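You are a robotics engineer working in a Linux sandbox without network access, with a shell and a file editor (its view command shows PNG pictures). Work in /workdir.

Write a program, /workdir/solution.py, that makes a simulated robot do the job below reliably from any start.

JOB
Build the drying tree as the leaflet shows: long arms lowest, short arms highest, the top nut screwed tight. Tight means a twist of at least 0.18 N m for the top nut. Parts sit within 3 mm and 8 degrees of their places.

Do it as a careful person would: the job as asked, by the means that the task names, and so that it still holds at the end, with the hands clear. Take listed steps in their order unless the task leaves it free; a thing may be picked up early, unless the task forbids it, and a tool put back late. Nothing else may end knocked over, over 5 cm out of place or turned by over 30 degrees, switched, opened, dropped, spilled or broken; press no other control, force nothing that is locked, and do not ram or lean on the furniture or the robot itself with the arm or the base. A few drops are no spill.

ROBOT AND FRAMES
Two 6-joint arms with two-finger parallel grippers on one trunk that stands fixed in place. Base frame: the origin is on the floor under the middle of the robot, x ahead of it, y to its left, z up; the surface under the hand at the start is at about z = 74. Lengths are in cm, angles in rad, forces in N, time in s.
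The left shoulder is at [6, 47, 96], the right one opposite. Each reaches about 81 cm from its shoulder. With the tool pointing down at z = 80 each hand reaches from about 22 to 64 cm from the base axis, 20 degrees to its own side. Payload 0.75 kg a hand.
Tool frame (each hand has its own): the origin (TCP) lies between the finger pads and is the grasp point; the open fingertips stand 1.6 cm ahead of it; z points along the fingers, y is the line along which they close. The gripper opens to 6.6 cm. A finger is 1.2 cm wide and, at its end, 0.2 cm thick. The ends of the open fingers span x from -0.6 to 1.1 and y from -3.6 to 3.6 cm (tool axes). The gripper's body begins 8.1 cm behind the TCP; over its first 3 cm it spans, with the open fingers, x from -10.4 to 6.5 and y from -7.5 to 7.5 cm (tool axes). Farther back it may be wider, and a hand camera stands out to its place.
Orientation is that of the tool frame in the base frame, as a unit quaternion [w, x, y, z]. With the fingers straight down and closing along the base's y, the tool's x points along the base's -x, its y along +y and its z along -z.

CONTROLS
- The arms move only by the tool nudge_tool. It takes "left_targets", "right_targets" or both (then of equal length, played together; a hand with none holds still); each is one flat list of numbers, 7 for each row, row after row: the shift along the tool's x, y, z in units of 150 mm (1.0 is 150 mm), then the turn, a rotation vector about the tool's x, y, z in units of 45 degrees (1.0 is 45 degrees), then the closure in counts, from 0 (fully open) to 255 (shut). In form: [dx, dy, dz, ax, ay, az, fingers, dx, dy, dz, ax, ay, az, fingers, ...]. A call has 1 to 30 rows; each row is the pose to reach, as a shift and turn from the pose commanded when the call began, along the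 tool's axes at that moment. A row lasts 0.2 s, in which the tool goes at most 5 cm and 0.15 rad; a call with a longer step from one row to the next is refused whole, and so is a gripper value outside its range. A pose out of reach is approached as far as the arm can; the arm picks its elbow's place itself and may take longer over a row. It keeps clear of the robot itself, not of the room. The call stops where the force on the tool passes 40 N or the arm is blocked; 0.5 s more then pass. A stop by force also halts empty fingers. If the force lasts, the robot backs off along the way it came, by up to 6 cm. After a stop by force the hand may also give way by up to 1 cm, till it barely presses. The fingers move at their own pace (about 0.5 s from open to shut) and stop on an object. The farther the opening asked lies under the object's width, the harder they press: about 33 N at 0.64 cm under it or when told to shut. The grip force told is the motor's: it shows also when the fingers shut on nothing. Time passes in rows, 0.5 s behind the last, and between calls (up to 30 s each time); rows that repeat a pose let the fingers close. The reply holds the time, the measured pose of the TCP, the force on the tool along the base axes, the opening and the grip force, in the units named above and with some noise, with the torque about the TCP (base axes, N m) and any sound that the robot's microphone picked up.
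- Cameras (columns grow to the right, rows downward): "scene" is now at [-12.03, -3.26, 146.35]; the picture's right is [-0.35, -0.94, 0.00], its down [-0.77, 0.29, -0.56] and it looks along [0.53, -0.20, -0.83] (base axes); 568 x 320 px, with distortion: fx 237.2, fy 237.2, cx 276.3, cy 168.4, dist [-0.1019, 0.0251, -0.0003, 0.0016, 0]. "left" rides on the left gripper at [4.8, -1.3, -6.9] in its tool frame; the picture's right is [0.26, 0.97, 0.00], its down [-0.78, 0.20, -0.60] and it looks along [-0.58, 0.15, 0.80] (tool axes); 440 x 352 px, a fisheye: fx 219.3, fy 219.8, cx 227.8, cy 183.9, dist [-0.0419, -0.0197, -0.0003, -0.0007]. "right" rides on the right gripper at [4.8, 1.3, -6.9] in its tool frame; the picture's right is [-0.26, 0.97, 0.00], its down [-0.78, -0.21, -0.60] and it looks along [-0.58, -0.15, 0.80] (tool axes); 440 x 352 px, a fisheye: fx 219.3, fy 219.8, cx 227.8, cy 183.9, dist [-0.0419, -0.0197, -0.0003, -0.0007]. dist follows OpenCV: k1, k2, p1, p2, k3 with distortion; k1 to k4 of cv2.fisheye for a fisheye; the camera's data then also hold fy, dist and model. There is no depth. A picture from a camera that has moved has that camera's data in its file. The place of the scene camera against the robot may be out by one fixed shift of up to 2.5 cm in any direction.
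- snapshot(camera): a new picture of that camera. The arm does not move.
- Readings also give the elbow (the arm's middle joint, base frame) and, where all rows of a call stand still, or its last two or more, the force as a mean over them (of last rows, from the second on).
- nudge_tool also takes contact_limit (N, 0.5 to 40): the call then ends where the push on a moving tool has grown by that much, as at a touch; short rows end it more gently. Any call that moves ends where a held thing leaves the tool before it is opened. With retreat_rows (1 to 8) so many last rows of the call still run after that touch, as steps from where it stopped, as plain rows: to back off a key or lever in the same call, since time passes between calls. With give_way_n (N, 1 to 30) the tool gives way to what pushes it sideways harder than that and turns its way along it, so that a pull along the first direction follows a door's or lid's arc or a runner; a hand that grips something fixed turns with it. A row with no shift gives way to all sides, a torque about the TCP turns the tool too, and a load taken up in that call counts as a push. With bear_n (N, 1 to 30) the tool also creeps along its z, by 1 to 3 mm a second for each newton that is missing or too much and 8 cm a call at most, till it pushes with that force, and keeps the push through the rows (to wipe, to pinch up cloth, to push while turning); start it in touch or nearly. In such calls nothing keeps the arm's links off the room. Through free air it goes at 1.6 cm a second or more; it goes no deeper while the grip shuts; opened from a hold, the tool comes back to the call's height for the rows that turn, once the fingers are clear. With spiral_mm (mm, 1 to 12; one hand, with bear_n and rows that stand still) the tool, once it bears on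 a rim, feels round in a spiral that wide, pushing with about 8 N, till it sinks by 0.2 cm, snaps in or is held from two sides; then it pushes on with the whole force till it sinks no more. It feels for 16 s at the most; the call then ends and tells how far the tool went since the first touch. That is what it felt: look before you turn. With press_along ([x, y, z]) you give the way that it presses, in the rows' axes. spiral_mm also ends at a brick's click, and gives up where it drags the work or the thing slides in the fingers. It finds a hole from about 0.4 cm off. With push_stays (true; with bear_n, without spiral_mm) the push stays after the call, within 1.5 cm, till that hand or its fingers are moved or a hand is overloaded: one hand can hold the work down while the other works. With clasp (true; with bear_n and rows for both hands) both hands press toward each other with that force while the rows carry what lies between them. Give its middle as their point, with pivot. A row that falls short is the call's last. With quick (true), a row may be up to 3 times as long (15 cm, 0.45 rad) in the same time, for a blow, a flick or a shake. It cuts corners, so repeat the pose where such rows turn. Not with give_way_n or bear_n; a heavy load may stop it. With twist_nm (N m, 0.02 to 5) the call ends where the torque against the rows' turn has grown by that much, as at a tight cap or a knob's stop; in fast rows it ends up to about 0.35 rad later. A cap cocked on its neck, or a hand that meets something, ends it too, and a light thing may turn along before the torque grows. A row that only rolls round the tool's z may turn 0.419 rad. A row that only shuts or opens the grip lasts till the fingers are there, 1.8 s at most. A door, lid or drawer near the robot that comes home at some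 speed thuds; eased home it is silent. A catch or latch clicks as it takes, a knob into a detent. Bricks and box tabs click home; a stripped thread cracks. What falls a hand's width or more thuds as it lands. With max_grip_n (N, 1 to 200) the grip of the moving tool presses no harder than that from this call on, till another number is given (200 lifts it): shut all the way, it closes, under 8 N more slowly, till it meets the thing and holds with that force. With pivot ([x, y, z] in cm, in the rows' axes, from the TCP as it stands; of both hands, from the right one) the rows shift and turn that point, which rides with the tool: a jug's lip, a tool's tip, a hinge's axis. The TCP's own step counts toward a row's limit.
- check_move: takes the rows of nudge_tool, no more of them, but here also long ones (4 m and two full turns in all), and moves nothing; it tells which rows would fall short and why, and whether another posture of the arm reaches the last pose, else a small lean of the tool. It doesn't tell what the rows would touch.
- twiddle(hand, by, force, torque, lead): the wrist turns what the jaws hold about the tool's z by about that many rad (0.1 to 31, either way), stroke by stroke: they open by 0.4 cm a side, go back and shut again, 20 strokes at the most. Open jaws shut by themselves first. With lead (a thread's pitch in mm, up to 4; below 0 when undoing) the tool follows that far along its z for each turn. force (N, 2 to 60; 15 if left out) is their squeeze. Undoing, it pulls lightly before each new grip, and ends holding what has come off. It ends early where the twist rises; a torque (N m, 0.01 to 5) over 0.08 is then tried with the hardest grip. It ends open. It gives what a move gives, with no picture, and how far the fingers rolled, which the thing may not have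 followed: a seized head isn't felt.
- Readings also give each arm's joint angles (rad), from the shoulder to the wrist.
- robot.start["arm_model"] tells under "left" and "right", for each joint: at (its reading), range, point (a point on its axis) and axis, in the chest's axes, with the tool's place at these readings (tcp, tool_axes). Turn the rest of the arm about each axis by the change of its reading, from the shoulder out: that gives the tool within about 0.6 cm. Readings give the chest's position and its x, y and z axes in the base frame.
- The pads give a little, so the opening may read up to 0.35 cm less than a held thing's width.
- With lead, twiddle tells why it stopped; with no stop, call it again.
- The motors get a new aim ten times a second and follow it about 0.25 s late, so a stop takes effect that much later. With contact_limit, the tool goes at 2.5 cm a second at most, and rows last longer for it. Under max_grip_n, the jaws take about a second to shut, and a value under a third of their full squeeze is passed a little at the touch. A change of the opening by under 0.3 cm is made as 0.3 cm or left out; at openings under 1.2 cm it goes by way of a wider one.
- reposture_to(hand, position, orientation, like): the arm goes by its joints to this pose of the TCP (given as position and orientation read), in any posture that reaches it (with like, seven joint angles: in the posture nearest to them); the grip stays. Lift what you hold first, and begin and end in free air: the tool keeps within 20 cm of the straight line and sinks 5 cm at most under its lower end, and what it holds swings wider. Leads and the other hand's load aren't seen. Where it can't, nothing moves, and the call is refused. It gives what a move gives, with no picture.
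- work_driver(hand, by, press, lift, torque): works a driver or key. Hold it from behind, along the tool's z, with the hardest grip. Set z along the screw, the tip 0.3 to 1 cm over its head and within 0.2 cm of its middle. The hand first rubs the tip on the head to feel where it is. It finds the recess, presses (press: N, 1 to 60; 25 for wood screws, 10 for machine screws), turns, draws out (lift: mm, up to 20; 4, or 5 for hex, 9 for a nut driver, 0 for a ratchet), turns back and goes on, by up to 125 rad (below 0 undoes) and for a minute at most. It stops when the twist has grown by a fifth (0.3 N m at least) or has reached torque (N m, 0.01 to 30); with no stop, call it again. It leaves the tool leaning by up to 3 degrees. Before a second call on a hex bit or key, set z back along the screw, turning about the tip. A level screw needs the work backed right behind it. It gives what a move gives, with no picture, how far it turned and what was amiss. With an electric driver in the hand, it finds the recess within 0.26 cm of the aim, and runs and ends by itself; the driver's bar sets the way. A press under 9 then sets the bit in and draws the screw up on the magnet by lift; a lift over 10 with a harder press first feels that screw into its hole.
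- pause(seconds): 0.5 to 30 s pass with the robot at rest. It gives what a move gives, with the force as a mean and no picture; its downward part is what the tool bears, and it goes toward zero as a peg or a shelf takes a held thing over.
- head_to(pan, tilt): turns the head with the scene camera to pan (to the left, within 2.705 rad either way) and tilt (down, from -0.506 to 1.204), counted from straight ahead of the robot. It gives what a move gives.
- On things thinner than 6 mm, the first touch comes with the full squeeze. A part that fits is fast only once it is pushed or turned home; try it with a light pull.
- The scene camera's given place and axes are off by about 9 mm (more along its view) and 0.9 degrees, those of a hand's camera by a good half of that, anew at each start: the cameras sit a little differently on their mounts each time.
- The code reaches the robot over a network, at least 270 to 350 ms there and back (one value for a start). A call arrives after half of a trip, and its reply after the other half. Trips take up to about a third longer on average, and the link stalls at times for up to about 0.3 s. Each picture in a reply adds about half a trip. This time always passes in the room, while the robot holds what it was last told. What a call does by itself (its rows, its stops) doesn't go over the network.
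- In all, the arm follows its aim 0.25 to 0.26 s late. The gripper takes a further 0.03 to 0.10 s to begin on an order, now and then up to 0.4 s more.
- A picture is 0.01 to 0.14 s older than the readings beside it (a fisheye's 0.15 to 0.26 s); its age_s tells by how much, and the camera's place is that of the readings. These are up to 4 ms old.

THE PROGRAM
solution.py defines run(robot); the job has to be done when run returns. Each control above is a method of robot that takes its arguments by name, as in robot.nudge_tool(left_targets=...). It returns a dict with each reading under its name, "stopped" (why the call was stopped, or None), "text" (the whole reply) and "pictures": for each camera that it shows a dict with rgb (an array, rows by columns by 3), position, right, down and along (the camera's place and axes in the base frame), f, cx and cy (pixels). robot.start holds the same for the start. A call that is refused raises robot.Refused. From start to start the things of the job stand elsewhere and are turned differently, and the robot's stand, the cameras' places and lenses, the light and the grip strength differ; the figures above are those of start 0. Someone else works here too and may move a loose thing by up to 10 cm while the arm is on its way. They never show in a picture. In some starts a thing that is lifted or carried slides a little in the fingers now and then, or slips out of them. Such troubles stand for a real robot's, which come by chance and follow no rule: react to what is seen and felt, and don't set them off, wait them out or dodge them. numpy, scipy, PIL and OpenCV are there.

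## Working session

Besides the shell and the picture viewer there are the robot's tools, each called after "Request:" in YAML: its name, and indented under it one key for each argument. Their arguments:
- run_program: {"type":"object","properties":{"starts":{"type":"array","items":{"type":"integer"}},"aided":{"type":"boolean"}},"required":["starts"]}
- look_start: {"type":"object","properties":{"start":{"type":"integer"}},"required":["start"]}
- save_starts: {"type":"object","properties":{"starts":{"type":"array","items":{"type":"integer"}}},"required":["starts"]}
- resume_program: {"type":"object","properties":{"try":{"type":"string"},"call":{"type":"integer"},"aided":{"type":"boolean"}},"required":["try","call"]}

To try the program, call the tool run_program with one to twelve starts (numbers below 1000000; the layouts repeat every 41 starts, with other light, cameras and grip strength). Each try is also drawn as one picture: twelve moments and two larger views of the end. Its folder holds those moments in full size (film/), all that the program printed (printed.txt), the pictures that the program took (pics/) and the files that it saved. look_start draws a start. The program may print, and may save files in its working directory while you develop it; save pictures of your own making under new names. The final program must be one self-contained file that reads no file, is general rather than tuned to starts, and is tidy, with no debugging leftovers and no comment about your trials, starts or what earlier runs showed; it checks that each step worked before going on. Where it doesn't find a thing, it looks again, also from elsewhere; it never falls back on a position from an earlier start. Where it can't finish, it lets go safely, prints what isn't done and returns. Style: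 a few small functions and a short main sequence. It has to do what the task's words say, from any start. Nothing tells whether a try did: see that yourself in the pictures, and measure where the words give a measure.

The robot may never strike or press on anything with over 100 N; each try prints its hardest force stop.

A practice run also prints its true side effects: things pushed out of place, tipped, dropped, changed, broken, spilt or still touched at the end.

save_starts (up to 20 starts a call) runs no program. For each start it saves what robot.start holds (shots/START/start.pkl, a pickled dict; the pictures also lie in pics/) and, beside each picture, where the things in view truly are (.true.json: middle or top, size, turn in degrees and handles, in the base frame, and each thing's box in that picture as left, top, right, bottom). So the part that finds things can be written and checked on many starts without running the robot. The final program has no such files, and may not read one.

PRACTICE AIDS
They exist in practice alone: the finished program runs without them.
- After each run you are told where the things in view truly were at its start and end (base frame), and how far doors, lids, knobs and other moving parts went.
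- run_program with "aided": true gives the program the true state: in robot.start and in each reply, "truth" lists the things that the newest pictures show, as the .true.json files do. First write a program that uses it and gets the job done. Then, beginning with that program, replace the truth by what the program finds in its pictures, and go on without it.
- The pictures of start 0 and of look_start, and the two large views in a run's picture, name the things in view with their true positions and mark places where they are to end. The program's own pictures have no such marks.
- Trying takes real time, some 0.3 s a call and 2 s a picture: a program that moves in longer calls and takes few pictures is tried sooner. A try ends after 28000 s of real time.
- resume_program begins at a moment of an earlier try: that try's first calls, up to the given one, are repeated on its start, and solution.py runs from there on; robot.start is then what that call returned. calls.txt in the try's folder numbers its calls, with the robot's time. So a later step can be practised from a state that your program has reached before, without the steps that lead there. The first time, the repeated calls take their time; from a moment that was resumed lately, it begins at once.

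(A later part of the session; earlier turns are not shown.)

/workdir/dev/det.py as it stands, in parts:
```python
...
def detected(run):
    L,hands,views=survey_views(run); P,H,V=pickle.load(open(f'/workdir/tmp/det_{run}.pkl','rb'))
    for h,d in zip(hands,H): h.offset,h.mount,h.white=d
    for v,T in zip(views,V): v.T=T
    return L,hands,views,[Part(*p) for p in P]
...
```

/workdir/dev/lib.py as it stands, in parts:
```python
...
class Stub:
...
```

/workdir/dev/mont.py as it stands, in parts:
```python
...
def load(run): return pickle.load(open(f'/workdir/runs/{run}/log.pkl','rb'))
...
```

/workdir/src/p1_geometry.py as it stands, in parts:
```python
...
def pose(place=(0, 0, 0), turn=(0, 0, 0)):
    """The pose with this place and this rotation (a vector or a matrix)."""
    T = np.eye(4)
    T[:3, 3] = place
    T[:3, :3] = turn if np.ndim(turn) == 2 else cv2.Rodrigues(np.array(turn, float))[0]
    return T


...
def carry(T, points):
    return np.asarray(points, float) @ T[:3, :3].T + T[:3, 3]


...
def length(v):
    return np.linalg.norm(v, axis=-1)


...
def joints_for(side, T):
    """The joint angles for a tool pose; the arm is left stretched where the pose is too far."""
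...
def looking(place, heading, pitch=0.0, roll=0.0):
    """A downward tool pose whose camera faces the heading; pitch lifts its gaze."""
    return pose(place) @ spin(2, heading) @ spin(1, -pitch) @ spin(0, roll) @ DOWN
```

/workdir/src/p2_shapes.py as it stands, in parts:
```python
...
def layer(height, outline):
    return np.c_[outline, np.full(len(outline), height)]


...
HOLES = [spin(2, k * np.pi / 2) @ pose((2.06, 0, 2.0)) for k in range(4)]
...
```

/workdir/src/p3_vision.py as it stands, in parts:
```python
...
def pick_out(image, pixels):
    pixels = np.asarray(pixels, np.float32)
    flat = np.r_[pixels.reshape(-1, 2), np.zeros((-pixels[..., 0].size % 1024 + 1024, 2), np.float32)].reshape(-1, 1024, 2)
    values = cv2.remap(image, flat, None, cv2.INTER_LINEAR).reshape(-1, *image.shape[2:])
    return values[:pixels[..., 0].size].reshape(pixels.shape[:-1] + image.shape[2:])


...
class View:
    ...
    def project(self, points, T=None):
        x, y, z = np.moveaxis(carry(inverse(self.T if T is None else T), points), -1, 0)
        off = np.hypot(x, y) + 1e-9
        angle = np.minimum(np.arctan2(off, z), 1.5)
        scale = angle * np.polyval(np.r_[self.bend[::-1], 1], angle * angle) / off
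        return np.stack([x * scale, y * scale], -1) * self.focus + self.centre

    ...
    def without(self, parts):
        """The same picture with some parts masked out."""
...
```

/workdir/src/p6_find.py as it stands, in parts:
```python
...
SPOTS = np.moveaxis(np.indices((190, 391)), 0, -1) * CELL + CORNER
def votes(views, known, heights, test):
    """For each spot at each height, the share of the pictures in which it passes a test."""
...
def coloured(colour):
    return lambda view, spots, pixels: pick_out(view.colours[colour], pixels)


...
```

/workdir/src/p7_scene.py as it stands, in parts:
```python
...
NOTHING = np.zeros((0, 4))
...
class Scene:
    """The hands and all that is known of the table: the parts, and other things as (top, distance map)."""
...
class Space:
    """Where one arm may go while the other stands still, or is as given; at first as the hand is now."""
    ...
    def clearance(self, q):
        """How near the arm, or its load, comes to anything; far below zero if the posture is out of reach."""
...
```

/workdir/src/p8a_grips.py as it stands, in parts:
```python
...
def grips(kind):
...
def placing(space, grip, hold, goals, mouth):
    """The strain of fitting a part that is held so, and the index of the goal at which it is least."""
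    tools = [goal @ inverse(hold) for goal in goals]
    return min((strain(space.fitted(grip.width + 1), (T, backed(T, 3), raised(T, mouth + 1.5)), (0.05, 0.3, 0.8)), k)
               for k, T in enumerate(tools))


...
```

View /workdir/tmp/a.png

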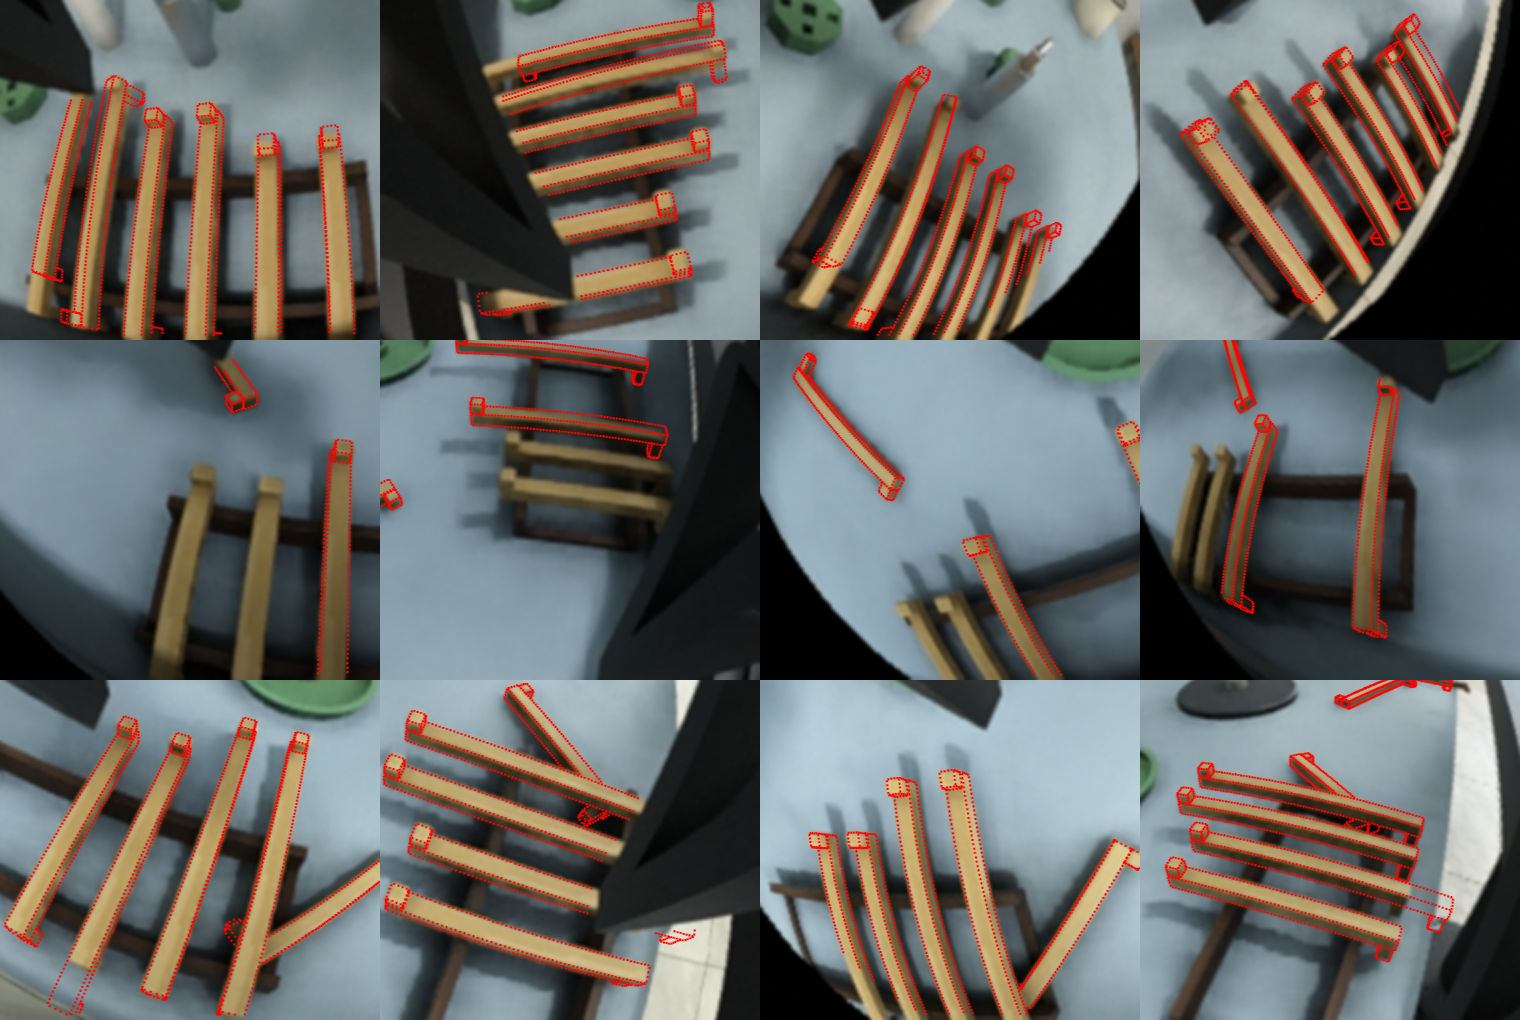

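```bash
cd /workdir/dev && cat > ../tmp/t.py <<'E'
import sys; sys.path.insert(0,'/workdir/dev')
from det import *
def feats(v,px):
    r,g,b=np.log((pick_out(v.rgb,px)+8)/(v.hand.white+8)).T; return np.c_[r-b,g-(r+b)/2,(r+g+b)/3]
st=pickle.load(open('/workdir/runs/029_start40/states.pkl','rb')); print([(t,(d==0).sum()) for t,d in st[421]['things']])
q=[1,5,25,50,75,95,99]
for s in (2,3,17,40,37,12):
    L,hands,views,P=detected(f'010_start{s}'); W=[];R=[];T=[];F=[]
    rack=votes(views,P,[1.6],coloured('rack'))[0]>.6; rack[SPOTS[...,0]>50]=0; rack[abs(SPOTS[...,1])>60]=0
    for v in views:
        for p in P:
            if 'arm' in p.kind and p.share>.6 if hasattr(p,'share') else 'arm' in p.kind:
                pts=carry(p.T,[(x,0,.6) for x in range(2,10)]); px=v.project(pts); ok=(pick_out(v.clear,px)>.99)&(length(pts-v.eye)<35); W.append(feats(v,px)[ok])
        c=v.without(P).clear
        for out,pts in ((R,layer(75.6,SPOTS[rack])),(T,layer(74,np.mgrid[50:66:1,-60:30:1].reshape(2,-1).T)),(F,layer(74,np.mgrid[73:80:1,5:25:1].reshape(2,-1).T))):
            px=v.project(pts); ok=(pick_out(c,px)>.99)&(length(pts-v.eye)<40); out.append(feats(v,px)[ok])
    for n,X in (('wood',W),('rack',R),('table',T),('leaflet',F)):
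        X=np.vstack(X); print(s,n.ljust(7),*[np.percentile(X[:,k],q[1:-1]) for k in range(3)])
E
python3 ../tmp/t.py
```

```text
[(76.6, np.int64(405)), (104.0, np.int64(15640))]
2 wood    [0.56 0.63 0.69 0.77 0.82] [0.06 0.08 0.09 0.11 0.12] [-0.4  -0.23 -0.12 -0.01  0.06]
2 rack    [0.09 0.32 0.42 0.49 0.57] [-0.06 -0.05 -0.04 -0.03 -0.  ] [-2.08 -1.78 -1.46 -1.19 -0.83]
2 table   [-0.06 -0.04 -0.02 -0.01 -0.  ] [-0.    0.    0.    0.01  0.01] [-0.26 -0.11  0.02  0.08  0.13]
2 leaflet [-0.06 -0.03  0.19  0.2   0.25] [-0.01 -0.01  0.01  0.02  0.03] [-0.81 -0.55 -0.27  0.21  0.29]
3 wood    [0.58 0.66 0.7  0.75 0.84] [0.06 0.08 0.09 0.1  0.12] [-0.5  -0.31 -0.17 -0.04  0.05]
3 rack    [0.09 0.34 0.43 0.51 0.6 ] [-0.06 -0.05 -0.04 -0.03 -0.  ] [-2.09 -1.74 -1.44 -1.15 -0.74]
3 table   [-0.06 -0.04 -0.02 -0.02 -0.01] [-0.   -0.    0.    0.01  0.02] [-0.39 -0.16 -0.    0.06  0.12]
3 leaflet [0.15 0.2  0.2  0.21 0.37] [-0.01 -0.01 -0.    0.    0.07] [-0.66 -0.05  0.17  0.3   0.31]
17 wood    [0.5  0.54 0.57 0.64 0.71] [0.06 0.08 0.09 0.1  0.11] [-0.4  -0.19 -0.08  0.02  0.08]
17 rack    [0.18 0.36 0.43 0.5  0.57] [-0.06 -0.05 -0.04 -0.03 -0.  ] [-1.9  -1.51 -1.15 -0.93 -0.65]
17 table   [-0.07 -0.05 -0.03 -0.01  0.  ] [-0.01 -0.    0.    0.01  0.02] [-0.24 -0.05  0.03  0.07  0.13]
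17 leaflet [0.15 0.15 0.16 0.2  0.32] [-0.01 -0.01 -0.    0.01  0.06] [-0.3  -0.03  0.08  0.24  0.27]
40 wood    [0.5  0.56 0.6  0.66 0.75] [0.06 0.07 0.08 0.09 0.11] [-0.41 -0.21 -0.08 -0.    0.06]
40 rack    [0.16 0.35 0.43 0.5  0.57] [-0.08 -0.06 -0.04 -0.03 -0.01] [-2.08 -1.7  -1.34 -1.07 -0.8 ]
40 table   [-0.1  -0.07 -0.04 -0.03 -0.01] [-0.01 -0.    0.    0.01  0.01] [-0.38 -0.14 -0.    0.07  0.14]
40 leaflet [0.17 0.18 0.19 0.23 0.34] [-0.01 -0.01  0.    0.02  0.05] [-0.87 -0.27 -0.03  0.16  0.25]
37 wood    [0.5  0.57 0.6  0.67 0.81] [0.06 0.07 0.08 0.09 0.11] [-0.6  -0.23 -0.02  0.04  0.12]
37 rack    [0.07 0.33 0.43 0.49 0.57] [-0.06 -0.05 -0.04 -0.03 -0.  ] [-1.97 -1.67 -1.38 -1.04 -0.69]
37 table   [-0.09 -0.05 -0.03 -0.02 -0.01] [-0.01 -0.    0.    0.    0.02] [-0.47 -0.2   0.01  0.09  0.17]
37 leaflet [-0.09 -0.05  0.18  0.18  0.22] [-0.01 -0.01  0.    0.01  0.03] [-0.87 -0.48 -0.06  0.15  0.24]
12 wood    [0.51 0.55 0.58 0.63 0.71] [0.05 0.06 0.07 0.08 0.1 ] [-0.29 -0.1  -0.03  0.03  0.1 ]
12 rack    [0.11 0.33 0.4  0.46 0.53] [-0.08 -0.06 -0.05 -0.03 -0.01] [-1.94 -1.61 -1.26 -1.01 -0.73]
12 table   [-0.08 -0.06 -0.04 -0.03 -0.01] [-0.01 -0.    0.    0.01  0.02] [-0.26 -0.07  0.02  0.07  0.12]
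12 leaflet [0.16 0.17 0.17 0.2  0.31] [-0.02 -0.01 -0.01  0.01  0.09] [-0.71 -0.14  0.06  0.16  0.18]
```

```bash
cd /workdir && df -h . /tmp | cat; du -sh runs shots; ls runs/010_start2/pics | head -8; du -sh runs/010_start2/*; cat runs/010_start2/pics/$(ls runs/010_start2/pics | sed -n 9p) | head -c 900; free -m; grep -n "colours" src/*.py | cut -c1-150
```

```text
Filesystem      Size  Used Avail Use% Mounted on
/dev/vda        252G  2.1G   80G   3% /
/dev/vda        252G  2.1G   80G   3% /
636M	runs
94M	shots
000_left.json
000_left.png
000_right.json
000_right.png
000_scene.json
000_scene.png
009_left.json
009_left.png
4.0K	runs/010_start2/calls.txt
2.5M	runs/010_start2/film
1.3M	runs/010_start2/film.png
12M	runs/010_start2/log.pkl
5.7M	runs/010_start2/pics
4.0K	runs/010_start2/printed.txt
48K	runs/010_start2/solution.py
1.5M	runs/010_start2/start.pkl
{"position": [21.18, 7.19, 99.65], "right": [-0.0525, 0.9984, 0.0212], "down": [0.6718, 0.0196, 0.7405], "along": [0.7388, 0.0531, -0.6717], "f": 219.3, "cx": 227.8, "cy": 183.9, "fy": 219.8, "dist": [-0.0419, -0.0197, -0.0003, -0.0007], "model": "fisheye", "age_s": 0.23}               total        used        free      shared  buff/cache   available
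Mem:            3984         314        3501          13         390        3670
Swap:              0           0           0
src/p3_vision.py:93:    def colours(self):
src/p3_vision.py:135:    own = pick_out(view.colours["pale" if part.kind == "foot" else part.shape.colour], line)
src/p3_vision.py:137:        own = np.where((carry(inverse(part.T), points)[:, 2] > 1.1)[:, None], own, pick_out(view.colours["dark"], line))
src/p5_calibrate.py:35:        mask = cv2.morphologyEx(np.uint8((view.colours[SHAPES[kind].colour] > 0.5) * view.clear), cv2.MORPH_OPEN, np.ones((3, 3
src/p6_find.py:13:        mask, near = view.without(known).clear * (1 - view.colours["black"]), length(SPOTS - view.eye[:2]) < 42
src/p6_find.py:26:    return lambda view, spots, pixels: pick_out(view.colours[colour], pixels)
src/p6_find.py:34:    return np.sqrt(ramp(step[0], 4, 22) * ramp(step[1], 4, 22)) * pick_out(view.colours["pale"], pixels)
```

```bash
cd /workdir && sed -n '/^def truth/,$p' runs/027_start40/solution.py | cut -c1-240; cut -c1-220 runs/027_start40/printed.txt | head -50; sed -n '/^def truth/,$p' runs/012_start40/solution.py | head -5;  grep -n "def drag" -A22 runs/012_start40/solution.py | cut -c1-200
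```

```text
def truth(scene, label, hand=None, near=24):
    if hand: scene.look(hand)
    T = [l[2] for l in scene.robot.log if l[0] == 'snapshot'][-1].get('truth', []); c = scene.tree[0].T[:2, 3]
    print(label, [(t['name'], t['centre'], t['yaw'], t['tilt'], t['foot_top_z']) for t in T if t['centre'][2] > 80 and length(np.array(t['centre'][:2]) - c) < near])
def put(scene, part, base, name):
    R = scene.hands[1]; places = places_on(base, part.kind); mouths = mouths_of(base, part.kind); goals = [base.T @ p for p in places]
    sp = Space(scene, R, [part], NOTHING)
    cost, grip = min(((c + placing(sp, g, g.hold, goals, mouths[0])[0], g) for c, h, g in pickings(scene, part, [R]) if g.fits), key=lambda w: w[0]); print(name, 'cost', cost, mouths)
    pick_up(scene, R, part, grip); mark(scene, 'picked'); print('share', part.share, screw(inverse(grip.hold) @ R.hold))
    place = places[placing(sp, grip, R.hold, goals, mouths[0])[1]]; b0, h0 = base.T, R.hold
    views = line_up(scene, R, base, place, mouths[0]); mark(scene, 'lined up'); print('base moved', gap(b0, base.T), 'hold moved', gap(h0, R.hold))
    show(scene, views, scene.tree[-2:], name, (base.T @ place)[:3, 3] + UP, 80, 2.5)
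    goal = base.T @ place
    if part.kind == 'nut': return goal
    for mouth, stop in zip(mouths, [m + .5 for m in mouths[1:]] + [0]):
        assert thread(R, goal @ pose((0, 0, mouth))); mark(scene, 'threaded')
        if not stop: print('left', slide(R, goal)); info(R, 'slid')
    let_go(R); part.T = goal; scene.tree.append(part); truth(scene, name, R); mark(scene, 'placed')
def test(scene):
    L, R = scene.hands; post = scene.tree[2]; top = scene.parts[8]; hub = scene.parts[3]; nut = scene.parts[5]
    put(scene, top, post, 'top'); put(scene, hub, top, 'hub'); put(scene, nut, top, 'nut')
def run(robot): guarded(restored(robot, '018_start40', 268), test)
top cost 6.256269377602486e-05 [np.float64(2.8000000000000007)]
[278] picked
share 0.7392330771684924 [ 0.16  0.09  0.06  0.   -0.01  0.  ]
[287] lined up
base moved [ 0.18 -0.29 -0.04 -0.01 -0.02 -0.01] hold moved [-0.03 -0.08 -0.03 -0.    0.    0.01]
   peck [0 0] [-0.79 -0.38 -6.19 -0.11  1.11 -0.79]
[290] threaded
left 0.03505404353734498
[296] slid: tcp [29.98 -5.46 96.07] F [-0.5 -2.2  4.2] w 1.09 lead [ -0.53  27.72  -3.76   1.41   8.42 -11.69]  []
top [('post', [29.8, -5.5, 83.1], 65.0, 0, [77.0, 89.3]), ('threaded top post', [29.8, -5.5, 92.0], 20.0, 0, [86.5, 97.4]), ('hub', [29.8, -5.5, 85.5], 20.0, 0, [84.5, 86.5])]
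[300] placed
hub cost 0.08332882937405377 [np.float64(3.4000000000000004), np.float64(2.0500000000000007)]
[310] picked
share 0.7449678931554116 [-0.17 -0.04 -0.12 -0.    0.01  0.  ]
[322] lined up
base moved [ 0.13  0.38  0.12  0.01 -0.    0.  ] hold moved [-0.03 -0.11 -0.02  0.01  0.    0.01]
   peck [0 0] [ -0.44  -0.37 -10.73   2.18   0.13  -0.18]
[325] threaded
   peck [0 0] [ 0.01  0.37 -5.9   1.85  0.19 -0.37]
[329] threaded
left 0.04268313430576143
[331] slid: tcp [29.52 -5.56 96.32] F [3.86 6.34 3.09] w 5.8 lead [ -3.3   -8.38  22.28   0.11 -14.05   7.  ]  []
hub [('post', [29.8, -5.5, 83.1], 65.0, 0, [77.0, 89.3]), ('hub', [29.8, -5.5, 95.0], 155.0, 0, [94.0, 96.0]), ('threaded top post', [29.8, -5.5, 92.0], 20.0, 0, [86.5, 97.4]), ('hub', [29.8, -5.5, 85.5], 21.0, 0, [84.5,
[335] placed
nut cost 0.00022040534142586665 [np.float64(1.4000000000000004)]
[345] picked
share 0.5682678471718231 [ 0.    0.02  0.04 -0.   -0.    0.  ]
[354] lined up
base moved [-0.2  -0.38 -0.03 -0.01  0.01  0.01] hold moved [-0.04 -0.04  0.04 -0.    0.    0.  ]
[354] end; real 148 s, cpu 7 s
```

```bash
cd /workdir/dev && cat > ../tmp/t.py <<'E'
import sys; sys.path.insert(0,'/workdir/dev')
from det import *
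sc=Scene(Stub('010_start40')); sc.things=[]
for h in sc.hands: h.offset[:]=0
for site in ((30.5,-7.5),(36,-11.5),(41,-16.5)):
    print(site,[length(np.array(site)-(6,y)) for y in (47,-47)]); to=np.arctan2(-47-site[1],6-site[0])
    for z,kind in ((84.5,'long arm'),(94,'medium arm'),(103.5,'short arm')):
        G=[g for g in grips(kind) if g.fits]
        for h in sc.hands:
            sp=Space(sc,h,(),NOTHING); row=''
            for a in range(-180,180,5):
                goal=pose((*site,z),(0,0,to+np.radians(a)))@HOLES[0]
                n=sum(placing(sp,g,g.hold,[goal],1.8)[0]<np.inf for g in G); row+='|' if a==0 and n==0 else '.' if n==0 else str(n)
            print(kind.ljust(11),h.side.ljust(6),row)
    R=sc.hands[1]; sp=Space(sc,R,(),NOTHING)
    for z in (108.8,109.7,111.7):
        q=joints_for('right',looking((*site,z),0)); print(z,q,[round(sp.clearance(np.r_[q[:5],r]),1) for r in (-2.8,-2.6,-2.4,-2.2,-2,-1,0,1,2,2.2,2.4,2.6,2.8)])
E
python3 ../tmp/t.py; python3 - <<'E'
import pickle
s=pickle.load(open('/workdir/runs/010_start40/start.pkl','rb'))
for j in s['arm_model']['right']['joints'] if 'joints' in s['arm_model']['right'] else [s['arm_model']['right']]: print(j)
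E
```

```text
(30.5, -7.5) [np.float64(59.75366097570926), np.float64(46.4811789867684)]
long arm    left   33344444331..23344444333332.....22333333333333222233333333333221....2233
long arm    right  55557777778888888888888888766655552.|.2555566678888888888888888777777555
medium arm  left   2222333333...233333322221.........1122222222333333332222222211........11
medium arm  right  566666666677788888888888876655444431|13444455667888888888888777666666666
short arm   left   11222223331..2333222211.............|.1111111122221111111...............
short arm   right  444444444555555567999766666554444441|14444445566666799976555555544444444
108.8 [ 1.02  0.41  0.9  -0.    1.83  1.02] [np.float64(-1.8), np.float64(-0.4), np.float64(1.3), np.float64(2.8), np.float64(2.8), np.float64(3.4), np.float64(5.2), np.float64(3.4), np.float64(2.8), np.float64(2.8), np.float64(1.3), np.float64(-0.4), np.float64(-1.8)]
109.7 [ 1.02  0.42  0.85 -0.    1.87  1.02] [np.float64(-2.2), np.float64(-0.7), np.float64(1.1), np.float64(2.5), np.float64(2.7), np.float64(3.0), np.float64(5.0), np.float64(3.0), np.float64(2.7), np.float64(2.5), np.float64(1.1), np.float64(-0.7), np.float64(-2.2)]
111.7 [ 1.02  0.46  0.71 -0.    1.97  1.02] [np.float64(-3.2), np.float64(-1.5), np.float64(0.4), np.float64(1.9), np.float64(2.0), np.float64(1.8), np.float64(4.6), np.float64(1.8), np.float64(2.0), np.float64(1.9), np.float64(0.4), np.float64(-1.5), np.float64(-3.2)]
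(36, -11.5) [np.float64(65.74382100243338), np.float64(46.47848964843845)]
long arm    left   ...1122222221..1222222211...........|...11122222222222222111............
long arm    right  55557777778888888888888888766655552.|.2555566678888888888888888777777555
medium arm  left   .....11111121..12111111.............|.....1111111111111111..............
medium arm  right  566666666677788888888888876655444431|13444455667888888888888777666666666
short arm   left   ......1111111..1111111..............|...................................
short arm   right  444444444555555567999766666554444441|14444445566666799976555555544444444
108.8 [ 0.87  0.41  0.9  -0.    1.83  0.87] [np.float64(-1.8), np.float64(-0.4), np.float64(1.3), np.float64(2.8), np.float64(2.8), np.float64(3.4), np.float64(5.2), np.float64(3.4), np.float64(2.8), np.float64(2.8), np.float64(1.3), np.float64(-0.4), np.float64(-1.8)]
109.7 [ 0.87  0.42  0.85 -0.    1.87  0.87] [np.float64(-2.2), np.float64(-0.7), np.float64(1.1), np.float64(2.5), np.float64(2.7), np.float64(3.0), np.float64(5.0), np.float64(3.0), np.float64(2.7), np.float64(2.5), np.float64(1.1), np.float64(-0.7), np.float64(-2.2)]
111.7 [ 0.87  0.46  0.71 -0.    1.97  0.87] [np.float64(-3.2), np.float64(-1.5), np.float64(0.4), np.float64(1.9), np.float64(2.0), np.float64(1.8), np.float64(4.6), np.float64(1.8), np.float64(2.0), np.float64(1.9), np.float64(0.4), np.float64(-1.5), np.float64(-3.2)]
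(41, -16.5) [np.float64(72.50689622373861), np.float64(46.42467016576423)]
long arm    left   .............11..111................|...................................
long arm    right  55557777778888888888888888766655552.|.2555566678888888888888888777777555
medium arm  left   ....................................|...................................
medium arm  right  566666666677788888888888876655444431|13444455667888888888888777666666666
short arm   left   ....................................|...................................
short arm   right  444444444555555567999766666554444441|14444445566666799976555555544444444
108.8 [ 0.72  0.41  0.9  -0.    1.83  0.72] [np.float64(-1.7), np.float64(-0.4), np.float64(1.3), np.float64(2.8), np.float64(2.8), np.float64(3.4), np.float64(5.2), np.float64(3.4), np.float64(2.8), np.float64(2.8), np.float64(1.3), np.float64(-0.4), np.float64(-1.7)]
109.7 [ 0.72  0.42  0.85 -0.    1.87  0.72] [np.float64(-2.2), np.float64(-0.7), np.float64(1.1), np.float64(2.5), np.float64(2.7), np.float64(3.0), np.float64(5.0), np.float64(3.0), np.float64(2.7), np.float64(2.5), np.float64(1.1), np.float64(-0.7), np.float64(-2.2)]
111.7 [ 0.72  0.46  0.72 -0.    1.96  0.72] [np.float64(-3.1), np.float64(-1.5), np.float64(0.4), np.float64(1.9), np.float64(2.0), np.float64(1.9), np.float64(4.6), np.float64(1.9), np.float64(2.0), np.float64(1.9), np.float64(0.4), np.float64(-1.5), np.float64(-3.1)]
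{'at': [0.89117, 0.21904, 0.0, 1.48615, 0.00087, 1.45875, 0.88383], 'range': [[-3.05433, 3.05433], [-1.81514, 1.22173], [0.0, 0.0], [0.03491, 3.10669], [-3.05433, 3.05433], [-1.8326, 2.19911], [-3.05433, 3.05433]], 'point': [[6.0, -47.0, -4.8], [6.0, -47.0, 0.0], [6.0, -47.0, 0.0], [13.75, -37.41, 27.99], [26.21, -21.99, 25.31], [32.43, -14.29, 23.97], [32.28, -14.46, 13.5]], 'axis': [[0.0, 0.0, 1.0], [-0.7778, 0.6285, 0.0], [0.0, 0.0, 0.0], [-0.7778, 0.6285, 0.0], [0.6228, 0.7708, -0.1339], [-0.7777, 0.6286, 0.0009], [-0.0147, -0.0167, -0.9998]], 'slides': [False, False, False, False, False, False, False], 'tcp': [32.15, -14.62, 4.0], 'tool_axes': [[-0.9999, -0.0063, 0.014], [-0.0065, 0.9998, -0.0166], [-0.0139, -0.0167, -0.9998]]}
```

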